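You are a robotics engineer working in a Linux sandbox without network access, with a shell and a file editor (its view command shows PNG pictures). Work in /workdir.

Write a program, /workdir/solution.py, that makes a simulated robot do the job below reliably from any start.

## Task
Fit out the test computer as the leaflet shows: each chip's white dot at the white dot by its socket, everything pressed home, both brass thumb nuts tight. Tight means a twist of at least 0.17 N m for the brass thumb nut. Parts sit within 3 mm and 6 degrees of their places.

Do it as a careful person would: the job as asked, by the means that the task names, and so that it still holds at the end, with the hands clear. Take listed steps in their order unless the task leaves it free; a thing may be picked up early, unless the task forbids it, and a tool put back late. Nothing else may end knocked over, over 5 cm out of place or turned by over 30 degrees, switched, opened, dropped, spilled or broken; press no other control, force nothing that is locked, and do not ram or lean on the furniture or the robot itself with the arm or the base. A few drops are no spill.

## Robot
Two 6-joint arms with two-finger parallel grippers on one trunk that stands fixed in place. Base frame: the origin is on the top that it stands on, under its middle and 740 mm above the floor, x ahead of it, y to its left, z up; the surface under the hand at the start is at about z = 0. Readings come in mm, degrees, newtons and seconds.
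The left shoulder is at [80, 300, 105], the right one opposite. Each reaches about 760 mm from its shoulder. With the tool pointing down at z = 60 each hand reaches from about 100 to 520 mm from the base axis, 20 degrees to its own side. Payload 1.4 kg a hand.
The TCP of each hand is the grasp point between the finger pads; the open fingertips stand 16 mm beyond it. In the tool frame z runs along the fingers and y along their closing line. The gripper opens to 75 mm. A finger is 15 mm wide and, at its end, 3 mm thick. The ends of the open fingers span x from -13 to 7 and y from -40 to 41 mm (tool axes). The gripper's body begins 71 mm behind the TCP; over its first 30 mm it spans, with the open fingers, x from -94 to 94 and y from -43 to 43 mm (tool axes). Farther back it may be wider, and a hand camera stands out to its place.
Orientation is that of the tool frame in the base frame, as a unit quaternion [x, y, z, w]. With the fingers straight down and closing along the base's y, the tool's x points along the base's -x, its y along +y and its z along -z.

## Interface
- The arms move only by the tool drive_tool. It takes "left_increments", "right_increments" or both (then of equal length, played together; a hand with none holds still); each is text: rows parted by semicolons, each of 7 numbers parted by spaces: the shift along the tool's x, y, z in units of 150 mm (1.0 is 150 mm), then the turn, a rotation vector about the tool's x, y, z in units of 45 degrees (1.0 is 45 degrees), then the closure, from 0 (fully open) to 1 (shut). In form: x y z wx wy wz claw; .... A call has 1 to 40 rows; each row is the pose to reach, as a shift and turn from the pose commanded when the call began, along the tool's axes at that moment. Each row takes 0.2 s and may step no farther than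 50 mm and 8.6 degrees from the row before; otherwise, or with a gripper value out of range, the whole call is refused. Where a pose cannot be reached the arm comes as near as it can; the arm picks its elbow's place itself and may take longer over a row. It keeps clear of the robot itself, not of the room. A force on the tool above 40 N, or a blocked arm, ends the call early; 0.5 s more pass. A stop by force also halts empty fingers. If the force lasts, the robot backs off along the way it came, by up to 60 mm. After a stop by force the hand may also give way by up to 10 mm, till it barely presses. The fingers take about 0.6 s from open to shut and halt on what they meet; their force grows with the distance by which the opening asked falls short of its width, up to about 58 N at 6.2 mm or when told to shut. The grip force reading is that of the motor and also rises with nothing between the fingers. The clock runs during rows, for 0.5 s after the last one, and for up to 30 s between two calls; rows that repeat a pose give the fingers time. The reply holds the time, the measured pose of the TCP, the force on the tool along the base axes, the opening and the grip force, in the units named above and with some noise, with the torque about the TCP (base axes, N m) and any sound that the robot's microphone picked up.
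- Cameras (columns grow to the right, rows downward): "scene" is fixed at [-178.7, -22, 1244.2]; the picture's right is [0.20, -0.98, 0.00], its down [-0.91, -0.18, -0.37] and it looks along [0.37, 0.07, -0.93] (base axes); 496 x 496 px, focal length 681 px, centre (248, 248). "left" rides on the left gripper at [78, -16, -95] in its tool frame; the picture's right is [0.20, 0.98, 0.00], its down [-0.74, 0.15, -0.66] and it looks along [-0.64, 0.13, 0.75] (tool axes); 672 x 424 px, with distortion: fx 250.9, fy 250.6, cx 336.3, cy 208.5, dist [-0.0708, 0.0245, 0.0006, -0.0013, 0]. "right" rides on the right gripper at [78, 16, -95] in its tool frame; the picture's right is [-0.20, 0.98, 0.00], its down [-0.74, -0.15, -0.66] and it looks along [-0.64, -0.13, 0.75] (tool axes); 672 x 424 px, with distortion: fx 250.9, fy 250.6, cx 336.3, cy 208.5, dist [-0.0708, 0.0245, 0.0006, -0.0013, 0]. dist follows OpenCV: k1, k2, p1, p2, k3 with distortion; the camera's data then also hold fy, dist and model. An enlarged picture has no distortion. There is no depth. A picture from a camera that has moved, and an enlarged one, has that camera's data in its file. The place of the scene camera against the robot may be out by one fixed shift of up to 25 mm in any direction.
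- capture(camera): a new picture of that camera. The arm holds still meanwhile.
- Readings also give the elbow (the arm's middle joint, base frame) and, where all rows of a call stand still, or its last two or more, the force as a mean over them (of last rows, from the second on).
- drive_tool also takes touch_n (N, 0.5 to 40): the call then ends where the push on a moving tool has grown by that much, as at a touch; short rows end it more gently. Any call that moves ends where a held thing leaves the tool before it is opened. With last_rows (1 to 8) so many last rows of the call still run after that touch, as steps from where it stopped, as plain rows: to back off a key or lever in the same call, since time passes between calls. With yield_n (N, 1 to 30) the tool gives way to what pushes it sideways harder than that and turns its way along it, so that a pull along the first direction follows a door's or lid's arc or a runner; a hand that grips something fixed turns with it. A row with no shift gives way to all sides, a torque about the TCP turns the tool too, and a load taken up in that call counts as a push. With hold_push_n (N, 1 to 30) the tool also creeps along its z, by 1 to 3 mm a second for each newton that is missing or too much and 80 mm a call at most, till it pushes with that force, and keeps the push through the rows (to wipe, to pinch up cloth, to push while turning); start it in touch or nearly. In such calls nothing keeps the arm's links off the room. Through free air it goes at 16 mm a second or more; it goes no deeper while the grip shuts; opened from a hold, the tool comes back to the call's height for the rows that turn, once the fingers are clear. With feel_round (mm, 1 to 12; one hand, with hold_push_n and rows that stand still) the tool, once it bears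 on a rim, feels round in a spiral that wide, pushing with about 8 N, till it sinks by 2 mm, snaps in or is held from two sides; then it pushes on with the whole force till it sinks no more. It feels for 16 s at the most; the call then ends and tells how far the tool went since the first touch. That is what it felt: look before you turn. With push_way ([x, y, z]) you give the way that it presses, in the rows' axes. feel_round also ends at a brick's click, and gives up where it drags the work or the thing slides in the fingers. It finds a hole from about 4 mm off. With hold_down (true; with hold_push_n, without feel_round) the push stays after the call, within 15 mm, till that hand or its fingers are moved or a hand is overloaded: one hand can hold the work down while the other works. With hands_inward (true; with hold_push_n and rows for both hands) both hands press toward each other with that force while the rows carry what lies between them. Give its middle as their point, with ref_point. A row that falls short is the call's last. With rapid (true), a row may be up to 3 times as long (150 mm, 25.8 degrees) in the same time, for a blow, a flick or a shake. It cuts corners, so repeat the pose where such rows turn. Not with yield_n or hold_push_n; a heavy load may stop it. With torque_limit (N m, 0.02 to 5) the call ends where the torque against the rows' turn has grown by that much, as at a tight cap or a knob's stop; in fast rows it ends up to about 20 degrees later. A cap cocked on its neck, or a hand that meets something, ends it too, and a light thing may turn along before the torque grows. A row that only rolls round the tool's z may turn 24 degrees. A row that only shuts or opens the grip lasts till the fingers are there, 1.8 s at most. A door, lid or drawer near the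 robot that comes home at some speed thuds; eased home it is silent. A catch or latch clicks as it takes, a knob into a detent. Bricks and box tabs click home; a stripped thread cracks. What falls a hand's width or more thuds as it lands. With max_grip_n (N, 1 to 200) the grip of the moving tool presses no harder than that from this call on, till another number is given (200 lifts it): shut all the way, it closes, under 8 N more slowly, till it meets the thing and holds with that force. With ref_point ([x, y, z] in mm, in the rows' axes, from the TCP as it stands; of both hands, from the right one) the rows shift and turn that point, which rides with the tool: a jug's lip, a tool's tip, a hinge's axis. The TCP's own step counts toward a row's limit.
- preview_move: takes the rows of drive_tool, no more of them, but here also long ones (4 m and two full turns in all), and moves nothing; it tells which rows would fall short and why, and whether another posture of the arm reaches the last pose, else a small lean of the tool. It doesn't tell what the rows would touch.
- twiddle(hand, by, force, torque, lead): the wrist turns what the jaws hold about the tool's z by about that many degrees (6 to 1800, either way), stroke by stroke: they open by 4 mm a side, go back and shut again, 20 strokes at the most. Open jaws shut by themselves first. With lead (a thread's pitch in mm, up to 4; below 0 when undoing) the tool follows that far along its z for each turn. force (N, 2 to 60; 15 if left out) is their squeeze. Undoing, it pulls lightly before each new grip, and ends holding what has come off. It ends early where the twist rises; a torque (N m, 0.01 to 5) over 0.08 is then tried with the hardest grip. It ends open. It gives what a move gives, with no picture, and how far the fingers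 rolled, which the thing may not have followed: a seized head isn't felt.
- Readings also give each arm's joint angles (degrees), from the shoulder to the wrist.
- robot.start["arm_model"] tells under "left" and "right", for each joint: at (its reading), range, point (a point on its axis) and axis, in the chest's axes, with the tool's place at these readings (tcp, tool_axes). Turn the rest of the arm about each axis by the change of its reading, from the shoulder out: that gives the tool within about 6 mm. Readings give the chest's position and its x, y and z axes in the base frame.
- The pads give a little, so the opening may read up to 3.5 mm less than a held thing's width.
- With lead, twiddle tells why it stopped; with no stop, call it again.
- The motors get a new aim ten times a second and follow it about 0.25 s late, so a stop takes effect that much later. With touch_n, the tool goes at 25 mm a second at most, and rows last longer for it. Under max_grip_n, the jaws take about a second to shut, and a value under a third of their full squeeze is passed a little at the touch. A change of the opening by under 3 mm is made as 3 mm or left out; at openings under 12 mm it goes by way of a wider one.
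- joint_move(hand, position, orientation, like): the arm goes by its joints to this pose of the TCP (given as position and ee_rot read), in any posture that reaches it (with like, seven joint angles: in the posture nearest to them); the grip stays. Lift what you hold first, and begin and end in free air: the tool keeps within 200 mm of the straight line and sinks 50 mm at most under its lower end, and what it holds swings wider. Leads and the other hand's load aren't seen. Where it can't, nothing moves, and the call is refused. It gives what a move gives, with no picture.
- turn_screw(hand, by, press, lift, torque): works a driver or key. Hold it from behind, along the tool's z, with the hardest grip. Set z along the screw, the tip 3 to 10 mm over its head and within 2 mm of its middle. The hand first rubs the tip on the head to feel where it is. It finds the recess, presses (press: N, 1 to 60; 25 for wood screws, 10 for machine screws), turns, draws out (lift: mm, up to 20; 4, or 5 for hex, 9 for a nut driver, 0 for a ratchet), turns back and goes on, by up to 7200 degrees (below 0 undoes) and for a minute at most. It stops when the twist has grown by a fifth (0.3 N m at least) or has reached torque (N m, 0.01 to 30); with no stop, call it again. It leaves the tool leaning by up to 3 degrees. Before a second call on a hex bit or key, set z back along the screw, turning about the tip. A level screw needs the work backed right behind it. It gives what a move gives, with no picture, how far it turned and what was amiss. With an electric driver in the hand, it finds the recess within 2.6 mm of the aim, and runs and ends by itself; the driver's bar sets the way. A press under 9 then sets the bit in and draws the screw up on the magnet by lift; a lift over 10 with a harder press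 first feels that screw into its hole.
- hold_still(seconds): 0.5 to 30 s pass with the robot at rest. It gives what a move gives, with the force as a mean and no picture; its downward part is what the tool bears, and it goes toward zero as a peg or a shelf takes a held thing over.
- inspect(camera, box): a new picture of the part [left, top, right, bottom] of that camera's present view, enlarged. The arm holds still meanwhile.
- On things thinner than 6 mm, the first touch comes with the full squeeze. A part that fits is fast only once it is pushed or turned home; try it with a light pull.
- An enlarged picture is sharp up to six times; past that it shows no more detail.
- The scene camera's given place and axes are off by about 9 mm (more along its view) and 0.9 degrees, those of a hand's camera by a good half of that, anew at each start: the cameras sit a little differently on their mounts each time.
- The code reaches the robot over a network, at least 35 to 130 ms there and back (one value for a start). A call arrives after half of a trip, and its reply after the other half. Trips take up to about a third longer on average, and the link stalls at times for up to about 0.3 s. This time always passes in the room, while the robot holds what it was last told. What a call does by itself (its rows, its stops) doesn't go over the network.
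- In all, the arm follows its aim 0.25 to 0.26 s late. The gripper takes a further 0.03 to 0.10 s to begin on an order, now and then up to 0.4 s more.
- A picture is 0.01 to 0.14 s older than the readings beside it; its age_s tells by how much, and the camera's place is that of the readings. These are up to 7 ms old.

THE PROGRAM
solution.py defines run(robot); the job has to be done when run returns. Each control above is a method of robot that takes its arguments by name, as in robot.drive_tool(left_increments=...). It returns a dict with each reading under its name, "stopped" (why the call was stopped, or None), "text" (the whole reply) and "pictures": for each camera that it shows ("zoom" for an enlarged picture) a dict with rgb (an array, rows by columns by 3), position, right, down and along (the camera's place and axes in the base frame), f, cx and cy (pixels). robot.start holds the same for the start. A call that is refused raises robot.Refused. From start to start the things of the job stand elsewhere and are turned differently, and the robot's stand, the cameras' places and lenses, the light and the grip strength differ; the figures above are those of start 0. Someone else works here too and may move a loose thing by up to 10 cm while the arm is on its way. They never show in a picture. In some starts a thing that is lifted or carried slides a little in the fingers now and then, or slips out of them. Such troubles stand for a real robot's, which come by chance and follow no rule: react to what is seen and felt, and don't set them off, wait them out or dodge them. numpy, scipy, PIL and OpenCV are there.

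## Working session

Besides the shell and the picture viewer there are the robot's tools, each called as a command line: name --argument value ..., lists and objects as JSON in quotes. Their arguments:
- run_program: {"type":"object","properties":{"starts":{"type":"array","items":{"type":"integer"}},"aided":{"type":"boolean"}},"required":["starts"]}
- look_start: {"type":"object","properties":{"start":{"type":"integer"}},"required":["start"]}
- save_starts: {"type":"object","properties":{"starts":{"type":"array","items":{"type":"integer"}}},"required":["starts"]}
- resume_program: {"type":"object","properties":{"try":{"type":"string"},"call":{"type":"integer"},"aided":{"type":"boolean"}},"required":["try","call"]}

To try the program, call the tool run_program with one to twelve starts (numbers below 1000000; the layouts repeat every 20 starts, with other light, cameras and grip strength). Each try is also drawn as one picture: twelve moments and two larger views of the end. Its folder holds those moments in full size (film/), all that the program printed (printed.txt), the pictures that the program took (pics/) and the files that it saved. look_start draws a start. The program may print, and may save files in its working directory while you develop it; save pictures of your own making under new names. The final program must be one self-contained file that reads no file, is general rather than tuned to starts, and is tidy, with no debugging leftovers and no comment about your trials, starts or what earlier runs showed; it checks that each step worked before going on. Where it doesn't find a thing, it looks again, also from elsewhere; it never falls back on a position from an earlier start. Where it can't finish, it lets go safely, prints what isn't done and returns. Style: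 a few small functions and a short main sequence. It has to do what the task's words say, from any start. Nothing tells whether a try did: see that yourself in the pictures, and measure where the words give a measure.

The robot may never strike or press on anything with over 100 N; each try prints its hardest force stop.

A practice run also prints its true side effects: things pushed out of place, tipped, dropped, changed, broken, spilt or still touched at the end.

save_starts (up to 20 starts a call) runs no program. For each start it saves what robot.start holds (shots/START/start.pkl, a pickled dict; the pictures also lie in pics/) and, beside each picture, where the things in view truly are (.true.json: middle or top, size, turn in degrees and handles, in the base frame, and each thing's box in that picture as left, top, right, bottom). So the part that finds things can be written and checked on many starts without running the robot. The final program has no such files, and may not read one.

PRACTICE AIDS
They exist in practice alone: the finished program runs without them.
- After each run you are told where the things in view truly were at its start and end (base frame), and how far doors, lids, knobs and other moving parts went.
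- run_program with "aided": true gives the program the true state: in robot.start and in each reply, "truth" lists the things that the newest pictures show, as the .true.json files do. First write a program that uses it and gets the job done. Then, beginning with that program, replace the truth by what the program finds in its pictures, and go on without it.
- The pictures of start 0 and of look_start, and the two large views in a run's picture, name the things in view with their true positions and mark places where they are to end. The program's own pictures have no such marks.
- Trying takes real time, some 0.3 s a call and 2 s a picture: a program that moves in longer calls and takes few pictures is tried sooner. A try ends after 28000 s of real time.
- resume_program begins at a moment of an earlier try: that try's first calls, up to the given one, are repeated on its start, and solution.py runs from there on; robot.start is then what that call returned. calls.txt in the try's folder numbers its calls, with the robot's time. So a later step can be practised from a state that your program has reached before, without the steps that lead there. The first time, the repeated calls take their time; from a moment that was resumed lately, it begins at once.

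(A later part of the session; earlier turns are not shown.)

run_program --starts '[92,93,94,95,96,97,98,99,100,101,102,103]' --aided false

```text
start 92: the program ran to its end; ended at 2337 s after 1151 calls; force stops 1, the hardest at 40 N; side effects: none; picture: runs/073_start92/film.png
truly, at the start (base frame, mm): card clamp bar middle [469.0, 103.0, 4.0], turned 22.0 degrees; processor chip middle [257.0, 223.0, 16.0], turned -89.0 degrees; video chip middle [346.0, 266.0, 16.0], turned 91.0 degrees; test rom chip middle [255.0, 297.0, 16.0], turned 91.0 degrees; test rom chip middle [300.0, 291.0, 16.0], turned -89.0 degrees; clock chip middle [302.0, 223.0, 18.0], turned -89.0 degrees; heat sink middle [365.0, 380.0, 6.0], turned -166.0 degrees; blade fuse middle [395.0, 259.0, 9.0], turned 137.0 degrees; blade fuse middle [296.0, 362.0, 3.0], turned 15.0 degrees; memory module middle [228.0, -255.0, 20.0], turned -83.0 degrees; memory module middle [256.0, -251.0, 20.0], turned -83.0 degrees; memory module middle [284.0, -248.0, 20.0], turned -83.0 degrees; memory module middle [311.0, -245.0, 20.0], turned -83.0 degrees; blue plug-in card middle [381.0, -236.0, 41.0], turned -83.0 degrees; yellow plug-in card middle [414.0, -232.0, 41.0], turned -83.0 degrees; red plug-in card middle [347.0, -240.0, 41.0], turned -83.0 degrees
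truly, at the end (base frame, mm): card clamp bar middle [361.0, 86.0, 90.0], turned 90.0 degrees; processor chip middle [277.0, 118.0, 20.0], turned -90.0 degrees; video chip middle [277.0, 46.0, 20.0], turned -90.0 degrees; test rom chip middle [277.0, -67.0, 20.0], turned -89.0 degrees; test rom chip middle [277.0, -16.0, 20.0], turned -90.0 degrees; clock chip middle [237.0, 122.0, 23.0], turned -90.0 degrees; heat sink middle [277.0, 46.0, 29.0], turned 90.0 degrees; blade fuse middle [239.0, 14.0, 27.0], turned 90.0 degrees; blade fuse middle [239.0, 56.0, 27.0], turned 90.0 degrees; memory module middle [328.0, -37.0, 29.0], turned -90.0 degrees; memory module middle [352.0, -37.0, 29.0], turned -90.0 degrees; memory module middle [376.0, -37.0, 29.0], turned -90.0 degrees; memory module middle [400.0, -37.0, 29.0], turned -90.0 degrees; blue plug-in card middle [334.0, 85.0, 52.0], turned -90.0 degrees; yellow plug-in card middle [360.0, 85.0, 52.0], turned -90.0 degrees; red plug-in card middle [386.0, 85.0, 52.0], turned -90.0 degrees
Done: every part is home and both thumb nuts are tight.

start 93: the program ran to its end; ended at 2060 s after 1062 calls; force stops 2, the hardest at 40 N; side effects: none; picture: runs/073_start93/film.png
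truly, at the start (base frame, mm): card clamp bar middle [467.0, 111.0, 4.0], turned 20.0 degrees; processor chip middle [244.0, 211.0, 16.0], turned -86.0 degrees; video chip middle [331.0, 257.0, 16.0], turned 94.0 degrees; test rom chip middle [239.0, 284.0, 16.0], turned 94.0 degrees; test rom chip middle [285.0, 280.0, 16.0], turned -86.0 degrees; clock chip middle [289.0, 212.0, 18.0], turned -86.0 degrees; heat sink middle [474.0, 253.0, 6.0], turned -95.0 degrees; blade fuse middle [256.0, 391.0, 3.0], turned -31.0 degrees; blade fuse middle [164.0, 208.0, 3.0], turned -29.0 degrees; memory module middle [159.0, -190.0, 20.0], turned -86.0 degrees; memory module middle [187.0, -188.0, 20.0], turned -86.0 degrees; memory module middle [215.0, -186.0, 20.0], turned -86.0 degrees; memory module middle [242.0, -184.0, 20.0], turned -86.0 degrees; blue plug-in card middle [312.0, -179.0, 41.0], turned -86.0 degrees; yellow plug-in card middle [346.0, -177.0, 41.0], turned -86.0 degrees; red plug-in card middle [278.0, -181.0, 41.0], turned -86.0 degrees
truly, at the end (base frame, mm): card clamp bar middle [455.0, 175.0, 4.0], turned 19.0 degrees; processor chip middle [276.0, 118.0, 20.0], turned -90.0 degrees; video chip middle [276.0, 46.0, 20.0], turned -90.0 degrees; test rom chip middle [276.0, -67.0, 20.0], turned -90.0 degrees; test rom chip middle [276.0, -16.0, 20.0], turned -90.0 degrees; clock chip middle [236.0, 121.0, 23.0], turned -90.0 degrees; heat sink middle [276.0, 46.0, 29.0], turned 90.0 degrees; blade fuse middle [238.0, 13.0, 26.0], turned -90.0 degrees; blade fuse middle [238.0, 55.0, 26.0], turned -90.0 degrees; memory module middle [327.0, -38.0, 29.0], turned -90.0 degrees; memory module middle [351.0, -38.0, 29.0], turned -90.0 degrees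; memory module middle [375.0, -38.0, 29.0], turned -90.0 degrees; memory module middle [399.0, -38.0, 29.0], turned -90.0 degrees; blue plug-in card middle [333.0, 85.0, 52.0], turned -90.0 degrees; yellow plug-in card middle [359.0, 85.0, 52.0], turned -90.0 degrees; red plug-in card middle [385.0, 85.0, 52.0], turned -90.0 degrees
Stopped: the clamp bar can't be fitted (the fingers do not get round the clamp bar). Not fitted: clamp bar, thumb nut, thumb nut.

start 94: the program ran to its end; ended at 2111 s after 990 calls; force stops 0; side effects: none; picture: runs/073_start94/film.png
truly, at the start (base frame, mm): card clamp bar middle [453.0, 345.0, 4.0], turned 1.0 degrees; processor chip middle [180.0, 481.0, 16.0], turned -83.0 degrees; video chip middle [264.0, 532.0, 16.0], turned 97.0 degrees; test rom chip middle [171.0, 554.0, 16.0], turned 97.0 degrees; test rom chip middle [217.0, 553.0, 16.0], turned -83.0 degrees; clock chip middle [246.0, 465.0, 12.0], turned 102.0 degrees; heat sink middle [471.0, 219.0, 6.0], turned -169.0 degrees; blade fuse middle [479.0, 481.0, 3.0], turned 45.0 degrees; blade fuse middle [352.0, 514.0, 9.0], turned -11.0 degrees; memory module middle [121.0, 72.0, 20.0], turned -111.0 degrees; memory module middle [147.0, 62.0, 20.0], turned -111.0 degrees; memory module middle [173.0, 52.0, 20.0], turned -111.0 degrees; memory module middle [199.0, 42.0, 20.0], turned -111.0 degrees; blue plug-in card middle [264.0, 18.0, 41.0], turned -111.0 degrees; yellow plug-in card middle [296.0, 6.0, 41.0], turned -111.0 degrees; red plug-in card middle [232.0, 30.0, 41.0], turned -111.0 degrees
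truly, at the end (base frame, mm): card clamp bar middle [361.0, 335.0, 90.0], turned -90.0 degrees; processor chip middle [277.0, 368.0, 20.0], turned -90.0 degrees; test rom chip middle [277.0, 234.0, 20.0], turned -90.0 degrees; test rom chip middle [277.0, 183.0, 20.0], turned -90.0 degrees; clock chip middle [237.0, 372.0, 23.0], turned -90.0 degrees; heat sink middle [277.0, 296.0, 29.0], turned 90.0 degrees; blade fuse middle [239.0, 264.0, 27.0], turned -90.0 degrees; blade fuse middle [239.0, 306.0, 27.0], turned 90.0 degrees; memory module middle [328.0, 212.0, 29.0], turned -90.0 degrees; memory module middle [400.0, 212.0, 29.0], turned -90.0 degrees; memory module middle [376.0, 212.0, 29.0], turned -90.0 degrees; memory module middle [352.0, 212.0, 29.0], turned -90.0 degrees; blue plug-in card middle [334.0, 335.0, 52.0], turned -90.0 degrees; yellow plug-in card middle [360.0, 335.0, 52.0], turned -90.0 degrees; red plug-in card middle [386.0, 335.0, 52.0], turned -90.0 degrees; brass thumb nut middle [312.0, 335.0, 101.0], turned 120.0 degrees
Done: every part is home and both thumb nuts are tight.

start 95: the program ran to its end; ended at 2363 s after 1152 calls; force stops 0; side effects: none; picture: runs/073_start95/film.png
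truly, at the start (base frame, mm): card clamp bar middle [151.0, 489.0, 4.0], turned -139.0 degrees; processor chip middle [245.0, 593.0, 16.0], turned -106.0 degrees; video chip middle [343.0, 607.0, 16.0], turned 74.0 degrees; test rom chip middle [265.0, 664.0, 16.0], turned 74.0 degrees; test rom chip middle [307.0, 645.0, 16.0], turned -106.0 degrees; clock chip middle [288.0, 580.0, 18.0], turned -106.0 degrees; heat sink middle [137.0, 336.0, 6.0], turned 92.0 degrees; blade fuse middle [474.0, 453.0, 3.0], turned 146.0 degrees; blade fuse middle [415.0, 595.0, 9.0], turned 28.0 degrees; memory module middle [108.0, 87.0, 20.0], turned -95.0 degrees; memory module middle [136.0, 85.0, 20.0], turned -95.0 degrees; memory module middle [163.0, 82.0, 20.0], turned -95.0 degrees; memory module middle [191.0, 80.0, 20.0], turned -95.0 degrees; blue plug-in card middle [261.0, 74.0, 41.0], turned -95.0 degrees; yellow plug-in card middle [295.0, 71.0, 41.0], turned -95.0 degrees; red plug-in card middle [227.0, 77.0, 41.0], turned -95.0 degrees
truly, at the end (base frame, mm): card clamp bar middle [361.0, 384.0, 90.0], turned 90.0 degrees; processor chip middle [277.0, 418.0, 20.0], turned -90.0 degrees; video chip middle [277.0, 346.0, 20.0], turned -90.0 degrees; test rom chip middle [277.0, 284.0, 20.0], turned -90.0 degrees; clock chip middle [237.0, 422.0, 23.0], turned -90.0 degrees; heat sink middle [277.0, 346.0, 29.0], turned -90.0 degrees; blade fuse middle [239.0, 314.0, 27.0], turned -90.0 degrees; blade fuse middle [239.0, 356.0, 27.0], turned -90.0 degrees; memory module middle [352.0, 262.0, 29.0], turned -90.0 degrees; blue plug-in card middle [334.0, 385.0, 52.0], turned -90.0 degrees; yellow plug-in card middle [360.0, 385.0, 52.0], turned -90.0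 degrees; red plug-in card middle [386.0, 385.0, 52.0], turned -90.0 degrees; brass thumb nut middle [312.0, 385.0, 101.0], turned -53.0 degrees; brass thumb nut middle [410.0, 385.0, 101.0], turned -5.0 degrees; test computer board middle [315.0, 330.0, 51.0], turned -90.0 degrees; arcade stick case middle [295.0, -400.0, 29.0], turned -90.0 degrees
Done: every part is home and both thumb nuts are tight.

start 96: the program ran to its end; ended at 3041 s after 1488 calls; force stops 1, the hardest at 40 N; side effects: none; picture: runs/073_start96/film.png
truly, at the start (base frame, mm): card clamp bar middle [477.0, 44.0, 4.0], turned 1.0 degrees; processor chip middle [233.0, 204.0, 16.0], turned -86.0 degrees; video chip middle [320.0, 251.0, 16.0], turned 94.0 degrees; test rom chip middle [228.0, 278.0, 16.0], turned 94.0 degrees; test rom chip middle [273.0, 274.0, 16.0], turned -86.0 degrees; clock chip middle [278.0, 206.0, 18.0], turned -86.0 degrees; heat sink middle [384.0, 363.0, 6.0], turned -144.0 degrees; blade fuse middle [482.0, -5.0, 11.0], turned 159.0 degrees; blade fuse middle [447.0, 106.0, 3.0], turned 5.0 degrees; memory module middle [166.0, -205.0, 20.0], turned -85.0 degrees; memory module middle [194.0, -202.0, 20.0], turned -85.0 degrees; memory module middle [222.0, -200.0, 20.0], turned -85.0 degrees; memory module middle [250.0, -197.0, 20.0], turned -85.0 degrees; blue plug-in card middle [319.0, -191.0, 41.0], turned -85.0 degrees; yellow plug-in card middle [353.0, -187.0, 41.0], turned -85.0 degrees; red plug-in card middle [285.0, -194.0, 41.0], turned -85.0 degrees
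truly, at the end (base frame, mm): card clamp bar middle [362.0, 85.0, 90.0], turned 90.0 degrees; processor chip middle [277.0, 118.0, 20.0], turned -90.0 degrees; video chip middle [277.0, 46.0, 20.0], turned -90.0 degrees; test rom chip middle [277.0, -67.0, 20.0], turned -90.0 degrees; test rom chip middle [277.0, -16.0, 20.0], turned -90.0 degrees; clock chip middle [237.0, 122.0, 23.0], turned -89.0 degrees; heat sink middle [277.0, 46.0, 29.0], turned 90.0 degrees; blade fuse middle [239.0, 14.0, 27.0], turned -90.0 degrees; blade fuse middle [239.0, 56.0, 27.0], turned -90.0 degrees; memory module middle [328.0, -37.0, 29.0], turned -90.0 degrees; memory module middle [352.0, -38.0, 29.0], turned -90.0 degrees; memory module middle [376.0, -37.0, 29.0], turned -90.0 degrees; memory module middle [400.0, -38.0, 29.0], turned -90.0 degrees; blue plug-in card middle [334.0, 85.0, 52.0], turned -90.0 degrees; yellow plug-in card middle [360.0, 85.0, 52.0], turned -90.0 degrees; red plug-in card middle [386.0, 85.0, 52.0], turned -90.0 degrees
Done: every part is home and both thumb nuts are tight.

start 97: the program ran to its end; ended at 2287 s after 1147 calls; force stops 0; side effects: none; picture: runs/073_start97/film.png
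truly, at the start (base frame, mm): card clamp bar middle [451.0, 208.0, 4.0], turned 5.0 degrees; processor chip middle [197.0, 369.0, 16.0], turned -93.0 degrees; video chip middle [289.0, 404.0, 16.0], turned 87.0 degrees; test rom chip middle [201.0, 442.0, 16.0], turned 87.0 degrees; test rom chip middle [246.0, 433.0, 16.0], turned -93.0 degrees; clock chip middle [242.0, 365.0, 18.0], turned -93.0 degrees; heat sink middle [413.0, 514.0, 6.0], turned 10.0 degrees; blade fuse middle [418.0, 357.0, 3.0], turned -165.0 degrees; blade fuse middle [337.0, 498.0, 3.0], turned -59.0 degrees; memory module middle [165.0, -73.0, 20.0], turned -82.0 degrees; memory module middle [193.0, -69.0, 20.0], turned -82.0 degrees; memory module middle [221.0, -65.0, 20.0], turned -82.0 degrees; memory module middle [249.0, -61.0, 20.0], turned -82.0 degrees; blue plug-in card middle [318.0, -52.0, 41.0], turned -82.0 degrees; yellow plug-in card middle [351.0, -47.0, 41.0], turned -82.0 degrees; red plug-in card middle [284.0, -56.0, 41.0], turned -82.0 degrees
truly, at the end (base frame, mm): card clamp bar middle [360.0, 234.0, 90.0], turned 90.0 degrees; processor chip middle [277.0, 268.0, 20.0], turned -90.0 degrees; video chip middle [277.0, 196.0, 20.0], turned -90.0 degrees; test rom chip middle [277.0, 134.0, 20.0], turned -90.0 degrees; test rom chip middle [277.0, 83.0, 20.0], turned -91.0 degrees; clock chip middle [237.0, 272.0, 23.0], turned -90.0 degrees; heat sink middle [277.0, 196.0, 29.0], turned -90.0 degrees; blade fuse middle [239.0, 206.0, 27.0], turned 90.0 degrees; blade fuse middle [239.0, 164.0, 27.0], turned -90.0 degrees; memory module middle [400.0, 112.0, 29.0], turned -90.0 degrees; memory module middle [376.0, 112.0, 29.0], turned -90.0 degrees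; memory module middle [352.0, 112.0, 29.0], turned -90.0 degrees; memory module middle [328.0, 112.0, 29.0], turned -90.0 degrees; blue plug-in card middle [334.0, 235.0, 52.0], turned -90.0 degrees; yellow plug-in card middle [360.0, 235.0, 52.0], turned -90.0 degrees; red plug-in card middle [386.0, 235.0, 52.0], turned -90.0 degrees
Done: every part is home and both thumb nuts are tight.

start 98: the program ran to its end; ended at 2097 s after 1043 calls; force stops 0; side effects: none; picture: runs/073_start98/film.png
truly, at the start (base frame, mm): card clamp bar middle [469.0, 451.0, 4.0], turned -16.0 degrees; processor chip middle [240.0, 522.0, 16.0], turned -90.0 degrees; video chip middle [330.0, 563.0, 16.0], turned 90.0 degrees; test rom chip middle [240.0, 596.0, 16.0], turned 90.0 degrees; test rom chip middle [285.0, 589.0, 16.0], turned -90.0 degrees; clock chip middle [285.0, 521.0, 18.0], turned -90.0 degrees; heat sink middle [153.0, 441.0, 6.0], turned 42.0 degrees; blade fuse middle [461.0, 554.0, 3.0], turned -167.0 degrees; blade fuse middle [382.0, 699.0, 3.0], turned -23.0 degrees; memory module middle [198.0, 71.0, 20.0], turned -87.0 degrees; memory module middle [226.0, 73.0, 20.0], turned -87.0 degrees; memory module middle [254.0, 74.0, 20.0], turned -87.0 degrees; memory module middle [282.0, 76.0, 20.0], turned -87.0 degrees; blue plug-in card middle [351.0, 79.0, 41.0], turned -87.0 degrees; yellow plug-in card middle [385.0, 81.0, 41.0], turned -87.0 degrees; red plug-in card middle [317.0, 77.0, 41.0], turned -87.0 degrees
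truly, at the end (base frame, mm): card clamp bar middle [362.0, 386.0, 90.0], turned -90.0 degrees; processor chip middle [277.0, 418.0, 20.0], turned -90.0 degrees; video chip middle [277.0, 346.0, 20.0], turned -90.0 degrees; test rom chip middle [277.0, 284.0, 20.0], turned -90.0 degrees; test rom chip middle [277.0, 233.0, 20.0], turned -90.0 degrees; clock chip middle [237.0, 422.0, 23.0], turned -90.0 degrees; heat sink middle [277.0, 346.0, 29.0], turned -90.0 degrees; blade fuse middle [239.0, 356.0, 27.0], turned -90.0 degrees; blade fuse middle [239.0, 315.0, 27.0], turned -90.0 degrees; memory module middle [376.0, 263.0, 29.0], turned -90.0 degrees; memory module middle [400.0, 263.0, 29.0], turned -90.0 degrees; memory module middle [352.0, 263.0, 29.0], turned -90.0 degrees; memory module middle [328.0, 263.0, 29.0], turned -90.0 degrees; blue plug-in card middle [334.0, 385.0, 52.0], turned -90.0 degrees; yellow plug-in card middle [360.0, 386.0, 52.0], turned -90.0 degrees; red plug-in card middle [386.0, 385.0, 52.0], turned -90.0 degrees
Done: every part is home and both thumb nuts are tight.

start 99: the program ran to its end; ended at 2123 s after 1036 calls; force stops 0; side effects: none; picture: runs/073_start99/film.png
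truly, at the start (base frame, mm): card clamp bar middle [427.0, 225.0, 4.0], turned -14.0 degrees; processor chip middle [73.0, 457.0, 16.0], turned -88.0 degrees; video chip middle [162.0, 500.0, 16.0], turned 92.0 degrees; test rom chip middle [71.0, 531.0, 16.0], turned 92.0 degrees; test rom chip middle [116.0, 525.0, 16.0], turned -88.0 degrees; clock chip middle [118.0, 457.0, 18.0], turned -88.0 degrees; heat sink middle [304.0, 540.0, 6.0], turned -97.0 degrees; blade fuse middle [372.0, 481.0, 3.0], turned -97.0 degrees; blade fuse middle [110.0, 624.0, 3.0], turned -1.0 degrees; memory module middle [124.0, 62.0, 20.0], turned -100.0 degrees; memory module middle [152.0, 57.0, 20.0], turned -100.0 degrees; memory module middle [179.0, 52.0, 20.0], turned -100.0 degrees; memory module middle [207.0, 47.0, 20.0], turned -100.0 degrees; blue plug-in card middle [276.0, 36.0, 41.0], turned -100.0 degrees; yellow plug-in card middle [309.0, 30.0, 41.0], turned -100.0 degrees; red plug-in card middle [242.0, 41.0, 41.0], turned -100.0 degrees
truly, at the end (base frame, mm): card clamp bar middle [311.0, 336.0, 90.0], turned 90.0 degrees; processor chip middle [227.0, 368.0, 20.0], turned -90.0 degrees; video chip middle [227.0, 296.0, 20.0], turned -90.0 degrees; test rom chip middle [227.0, 234.0, 20.0], turned -90.0 degrees; test rom chip middle [227.0, 183.0, 20.0], turned -90.0 degrees; clock chip middle [187.0, 372.0, 23.0], turned -90.0 degrees; heat sink middle [227.0, 296.0, 29.0], turned 90.0 degrees; blade fuse middle [189.0, 306.0, 27.0], turned 90.0 degrees; blade fuse middle [189.0, 264.0, 27.0], turned -90.0 degrees; memory module middle [350.0, 213.0, 29.0], turned -90.0 degrees; memory module middle [326.0, 213.0, 29.0], turned -90.0 degrees;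 memory module middle [302.0, 212.0, 29.0], turned -90.0 degrees; memory module middle [278.0, 213.0, 29.0], turned -90.0 degrees; blue plug-in card middle [284.0, 336.0, 52.0], turned -90.0 degrees; yellow plug-in card middle [310.0, 336.0, 52.0], turned -90.0 degrees; red plug-in card middle [336.0, 335.0, 52.0], turned -90.0 degrees
Done: every part is home and both thumb nuts are tight.

start 100: the program ran to its end; ended at 2283 s after 1101 calls; force stops 0; side effects: none; picture: runs/073_start100/film.png
truly, at the start (base frame, mm): card clamp bar middle [471.0, 128.0, 4.0], turned -160.0 degrees; processor chip middle [260.0, 240.0, 16.0], turned -68.0 degrees; video chip middle [328.0, 312.0, 16.0], turned 112.0 degrees; test rom chip middle [232.0, 308.0, 16.0], turned 112.0 degrees; test rom chip middle [276.0, 319.0, 16.0], turned -68.0 degrees; clock chip middle [338.0, 227.0, 9.0], turned 161.0 degrees; heat sink middle [466.0, 234.0, 6.0], turned -108.0 degrees; blade fuse middle [135.0, 266.0, 3.0], turned -176.0 degrees; blade fuse middle [367.0, 178.0, 3.0], turned -164.0 degrees; memory module middle [184.0, -258.0, 20.0], turned -79.0 degrees; memory module middle [211.0, -252.0, 20.0], turned -79.0 degrees; memory module middle [239.0, -247.0, 20.0], turned -79.0 degrees; memory module middle [266.0, -242.0, 20.0], turned -79.0 degrees; blue plug-in card middle [335.0, -229.0, 41.0], turned -79.0 degrees; yellow plug-in card middle [368.0, -222.0, 41.0], turned -79.0 degrees; red plug-in card middle [301.0, -235.0, 41.0], turned -79.0 degrees
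truly, at the end (base frame, mm): card clamp bar middle [362.0, 85.0, 90.0], turned -90.0 degrees; processor chip middle [277.0, 118.0, 20.0], turned -90.0 degrees; video chip middle [277.0, 46.0, 20.0], turned -90.0 degrees; test rom chip middle [277.0, -67.0, 20.0], turned -89.0 degrees; test rom chip middle [277.0, -16.0, 20.0], turned -90.0 degrees; clock chip middle [237.0, 122.0, 23.0], turned -90.0 degrees; heat sink middle [277.0, 46.0, 29.0], turned -90.0 degrees; blade fuse middle [239.0, 14.0, 27.0], turned 90.0 degrees; blade fuse middle [239.0, 56.0, 27.0], turned -90.0 degrees; memory module middle [328.0, -38.0, 29.0], turned -90.0 degrees; memory module middle [352.0, -38.0, 29.0], turned -90.0 degrees; memory module middle [376.0, -38.0, 29.0], turned -90.0 degrees; memory module middle [400.0, -37.0, 29.0], turned -90.0 degrees; blue plug-in card middle [334.0, 85.0, 52.0], turned -90.0 degrees; yellow plug-in card middle [360.0, 85.0, 52.0], turned -90.0 degrees; red plug-in card middle [386.0, 85.0, 52.0], turned -90.0 degrees
Done: every part is home and both thumb nuts are tight.

start 101: the program ran to its end; ended at 2246 s after 1091 calls; force stops 1, the hardest at 40 N; side effects: none; picture: runs/073_start101/film.png
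truly, at the start (base frame, mm): card clamp bar middle [478.0, 422.0, 4.0], turned 16.0 degrees; processor chip middle [226.0, 520.0, 16.0], turned -89.0 degrees; video chip middle [315.0, 562.0, 16.0], turned 91.0 degrees; test rom chip middle [225.0, 594.0, 16.0], turned 91.0 degrees; test rom chip middle [270.0, 588.0, 16.0], turned -89.0 degrees; clock chip middle [271.0, 520.0, 18.0], turned -89.0 degrees; heat sink middle [453.0, 664.0, 6.0], turned -21.0 degrees; blade fuse middle [290.0, 693.0, 3.0], turned 10.0 degrees; blade fuse middle [359.0, 486.0, 6.0], turned 92.0 degrees; memory module middle [157.0, 103.0, 20.0], turned -97.0 degrees; memory module middle [185.0, 100.0, 20.0], turned -97.0 degrees; memory module middle [212.0, 97.0, 20.0], turned -97.0 degrees; memory module middle [240.0, 94.0, 20.0], turned -97.0 degrees; blue plug-in card middle [309.0, 86.0, 41.0], turned -97.0 degrees; yellow plug-in card middle [343.0, 82.0, 41.0], turned -97.0 degrees; red plug-in card middle [276.0, 90.0, 41.0], turned -97.0 degrees
truly, at the end (base frame, mm): card clamp bar middle [362.0, 385.0, 90.0], turned -90.0 degrees; processor chip middle [277.0, 418.0, 20.0], turned -90.0 degrees; video chip middle [277.0, 346.0, 20.0], turned -90.0 degrees; test rom chip middle [277.0, 284.0, 20.0], turned -90.0 degrees; test rom chip middle [277.0, 233.0, 20.0], turned -90.0 degrees; clock chip middle [237.0, 422.0, 23.0], turned -90.0 degrees; heat sink middle [277.0, 346.0, 29.0], turned -90.0 degrees; blade fuse middle [239.0, 314.0, 27.0], turned 90.0 degrees; blade fuse middle [239.0, 356.0, 27.0], turned -90.0 degrees; memory module middle [328.0, 262.0, 29.0], turned -90.0 degrees; blue plug-in card middle [334.0, 385.0, 52.0], turned -90.0 degrees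; yellow plug-in card middle [360.0, 385.0, 52.0], turned -90.0 degrees; red plug-in card middle [386.0, 385.0, 52.0], turned -90.0 degrees; brass thumb nut middle [312.0, 385.0, 101.0], turned -20.0 degrees; brass thumb nut middle [410.0, 385.0, 101.0], turned 166.0 degrees; test computer board middle [315.0, 330.0, 51.0], turned -90.0 degrees
Done: every part is home and both thumb nuts are tight.

start 102: the program ran to its end; ended at 2145 s after 1037 calls; force stops 0; side effects: none; picture: runs/073_start102/film.png
truly, at the start (base frame, mm): card clamp bar middle [479.0, 227.0, 4.0], turned -16.0 degrees; processor chip middle [255.0, 386.0, 16.0], turned -83.0 degrees; video chip middle [340.0, 438.0, 16.0], turned 97.0 degrees; test rom chip middle [246.0, 459.0, 16.0], turned 97.0 degrees; test rom chip middle [292.0, 458.0, 16.0], turned -83.0 degrees; clock chip middle [300.0, 390.0, 18.0], turned -83.0 degrees; heat sink middle [81.0, 447.0, 6.0], turned 29.0 degrees; blade fuse middle [146.0, 128.0, 3.0], turned 146.0 degrees; blade fuse middle [358.0, 357.0, 3.0], turned 45.0 degrees; memory module middle [158.0, -41.0, 20.0], turned -96.0 degrees; memory module middle [186.0, -44.0, 20.0], turned -96.0 degrees; memory module middle [214.0, -47.0, 20.0], turned -96.0 degrees; memory module middle [242.0, -50.0, 20.0], turned -96.0 degrees; blue plug-in card middle [311.0, -57.0, 41.0], turned -96.0 degrees; yellow plug-in card middle [345.0, -61.0, 41.0], turned -96.0 degrees; red plug-in card middle [277.0, -54.0, 41.0], turned -96.0 degrees
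truly, at the end (base frame, mm): card clamp bar middle [362.0, 235.0, 90.0], turned -90.0 degrees; processor chip middle [277.0, 268.0, 20.0], turned -90.0 degrees; video chip middle [277.0, 196.0, 20.0], turned -90.0 degrees; test rom chip middle [277.0, 134.0, 20.0], turned -90.0 degrees; test rom chip middle [277.0, 83.0, 20.0], turned -90.0 degrees; clock chip middle [237.0, 272.0, 24.0], turned -90.0 degrees; heat sink middle [277.0, 196.0, 29.0], turned -90.0 degrees; blade fuse middle [239.0, 164.0, 27.0], turned -90.0 degrees; blade fuse middle [239.0, 206.0, 27.0], turned 90.0 degrees; memory module middle [400.0, 112.0, 29.0], turned -90.0 degrees; memory module middle [376.0, 112.0, 29.0], turned -90.0 degrees; memory module middle [352.0, 112.0, 29.0], turned -90.0 degrees; memory module middle [328.0, 112.0, 29.0], turned -90.0 degrees; blue plug-in card middle [334.0, 235.0, 52.0], turned -90.0 degrees; yellow plug-in card middle [360.0, 235.0, 52.0], turned -90.0 degrees; red plug-in card middle [386.0, 235.0, 52.0], turned -90.0 degrees
Done: every part is home and both thumb nuts are tight.

start 103: the program ran to its end; ended at 2171 s after 1080 calls; force stops 0; side effects: none; picture: runs/073_start103/film.png
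truly, at the start (base frame, mm): card clamp bar middle [488.0, 53.0, 4.0], turned 132.0 degrees; processor chip middle [203.0, 541.0, 16.0], turned -102.0 degrees; video chip middle [299.0, 563.0, 16.0], turned 78.0 degrees; test rom chip middle [217.0, 614.0, 16.0], turned 78.0 degrees; test rom chip middle [260.0, 598.0, 16.0], turned -102.0 degrees; clock chip middle [246.0, 531.0, 18.0], turned -102.0 degrees; heat sink middle [456.0, 429.0, 6.0], turned -64.0 degrees; blade fuse middle [437.0, 571.0, 3.0], turned -161.0 degrees; memory module middle [164.0, 63.0, 20.0], turned -83.0 degrees; memory module middle [191.0, 67.0, 20.0], turned -83.0 degrees; memory module middle [219.0, 70.0, 20.0], turned -83.0 degrees; memory module middle [247.0, 74.0, 20.0], turned -83.0 degrees; blue plug-in card middle [316.0, 83.0, 41.0], turned -83.0 degrees; yellow plug-in card middle [350.0, 87.0, 41.0], turned -83.0 degrees; red plug-in card middle [282.0, 79.0, 41.0], turned -83.0 degrees; brass thumb nut middle [477.0, 266.0, 7.0], turned -99.0 degrees
truly, at the end (base frame, mm): card clamp bar middle [362.0, 384.0, 90.0], turned 90.0 degrees; processor chip middle [278.0, 418.0, 20.0], turned -90.0 degrees; video chip middle [278.0, 346.0, 20.0], turned -90.0 degrees; test rom chip middle [277.0, 233.0, 20.0], turned -90.0 degrees; test rom chip middle [278.0, 284.0, 20.0], turned -90.0 degrees; clock chip middle [238.0, 422.0, 23.0], turned -91.0 degrees; heat sink middle [278.0, 346.0, 29.0], turned 90.0 degrees; blade fuse middle [240.0, 314.0, 27.0], turned -90.0 degrees; blade fuse middle [240.0, 356.0, 27.0], turned -90.0 degrees; memory module middle [400.0, 261.0, 29.0], turned -90.0 degrees; memory module middle [376.0, 262.0, 29.0], turned -90.0 degrees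; memory module middle [352.0, 261.0, 29.0], turned -90.0 degrees; memory module middle [328.0, 262.0, 29.0], turned -90.0 degrees; blue plug-in card middle [335.0, 385.0, 52.0], turned -90.0 degrees; yellow plug-in card middle [361.0, 384.0, 52.0], turned -90.0 degrees; red plug-in card middle [387.0, 384.0, 52.0], turned -90.0 degrees
Done: every part is home and both thumb nuts are tight.
```

```bash
cd /workdir && cp solution.py old/built_073.py && cat runs/073_start93/printed.txt | cut -c1-300 | tail -30; tail -70 runs/073_start93/calls.txt | cut -c1-220; ls runs/073_start93 runs/073_start93/film; ls runs/073_start93/pics | tail -20
```

```text
Stopped: the clamp bar can't be fitted (the fingers do not get round the clamp bar). Not fitted: clamp bar, thumb nut, thumb nut.
993 1919.8 s inspect
994 1920.1 s inspect
995 1920.5 s inspect
996 1927.5 s drive_tool
997 1927.6 s inspect
998 1928.0 s inspect
999 1928.2 s inspect
1000 1935.4 s drive_tool
1001 1937.7 s drive_tool
1002 1937.8 s inspect
1003 1940.8 s drive_tool
1004 1940.8 s inspect
1005 1943.5 s drive_tool
1006 1945.5 s drive_tool
1007 1947.5 s drive_tool
1008 1949.5 s drive_tool
1009 1951.6 s drive_tool
1010 1953.2 s drive_tool
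1011 1957.6 s drive_tool
1012 1960.6 s drive_tool
1013 1969.1 s drive_tool
1014 1969.2 s inspect
1015 1969.6 s inspect
1016 1971.8 s drive_tool
1017 1971.9 s inspect
1018 1972.2 s inspect
1019 1972.6 s inspect
1020 1979.5 s drive_tool
1021 1979.7 s inspect
1022 1980.0 s inspect
1023 1980.3 s inspect
1024 1987.6 s drive_tool
1025 1989.9 s drive_tool
1026 1990.0 s inspect
1027 1993.0 s drive_tool
1028 1993.0 s inspect
1029 1995.7 s drive_tool
1030 1997.6 s drive_tool
1031 1999.6 s drive_tool
1032 2001.7 s drive_tool
1033 2003.7 s drive_tool
1034 2005.3 s drive_tool
1035 2009.7 s drive_tool
1036 2012.7 s drive_tool
1037 2020.4 s drive_tool
1038 2020.5 s inspect
1039 2020.8 s inspect
1040 2023.1 s drive_tool
1041 2023.2 s inspect
1042 2023.5 s inspect
1043 2024.0 s inspect
1044 2030.2 s drive_tool
1045 2030.3 s inspect
1046 2030.5 s inspect
1047 2030.7 s inspect
1048 2033.4 s drive_tool
1049 2037.3 s drive_tool
1050 2037.4 s inspect
1051 2039.7 s drive_tool
1052 2039.8 s inspect
1053 2042.7 s drive_tool
1054 2044.7 s drive_tool
1055 2046.7 s drive_tool
1056 2048.7 s drive_tool
1057 2050.7 s drive_tool
1058 2052.1 s drive_tool
1059 2052.2 s inspect
1060 2055.0 s drive_tool
1061 2058.3 s drive_tool
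1062 2060.3 s drive_tool
runs/073_start93:
calls.txt
film
film.png
pics
printed.txt
solution.py

runs/073_start93/film:
00_0s.png
01_54s.png
02_122s.png
03_188s.png
04_296s.png
05_468s.png
06_718s.png
07_935s.png
08_1158s.png
09_1355s.png
10_1674s.png
11_2060s.png
955_zoom.json
955_zoom.png
958_zoom.json
958_zoom.png
960_zoom.json
960_zoom.png
967_zoom.json
967_zoom.png
972_zoom.json
972_zoom.png
974_zoom.json
974_zoom.png
982_zoom.json
982_zoom.png
987_zoom.json
987_zoom.png
989_zoom.json
989_zoom.png
999_zoom.json
999_zoom.png
```

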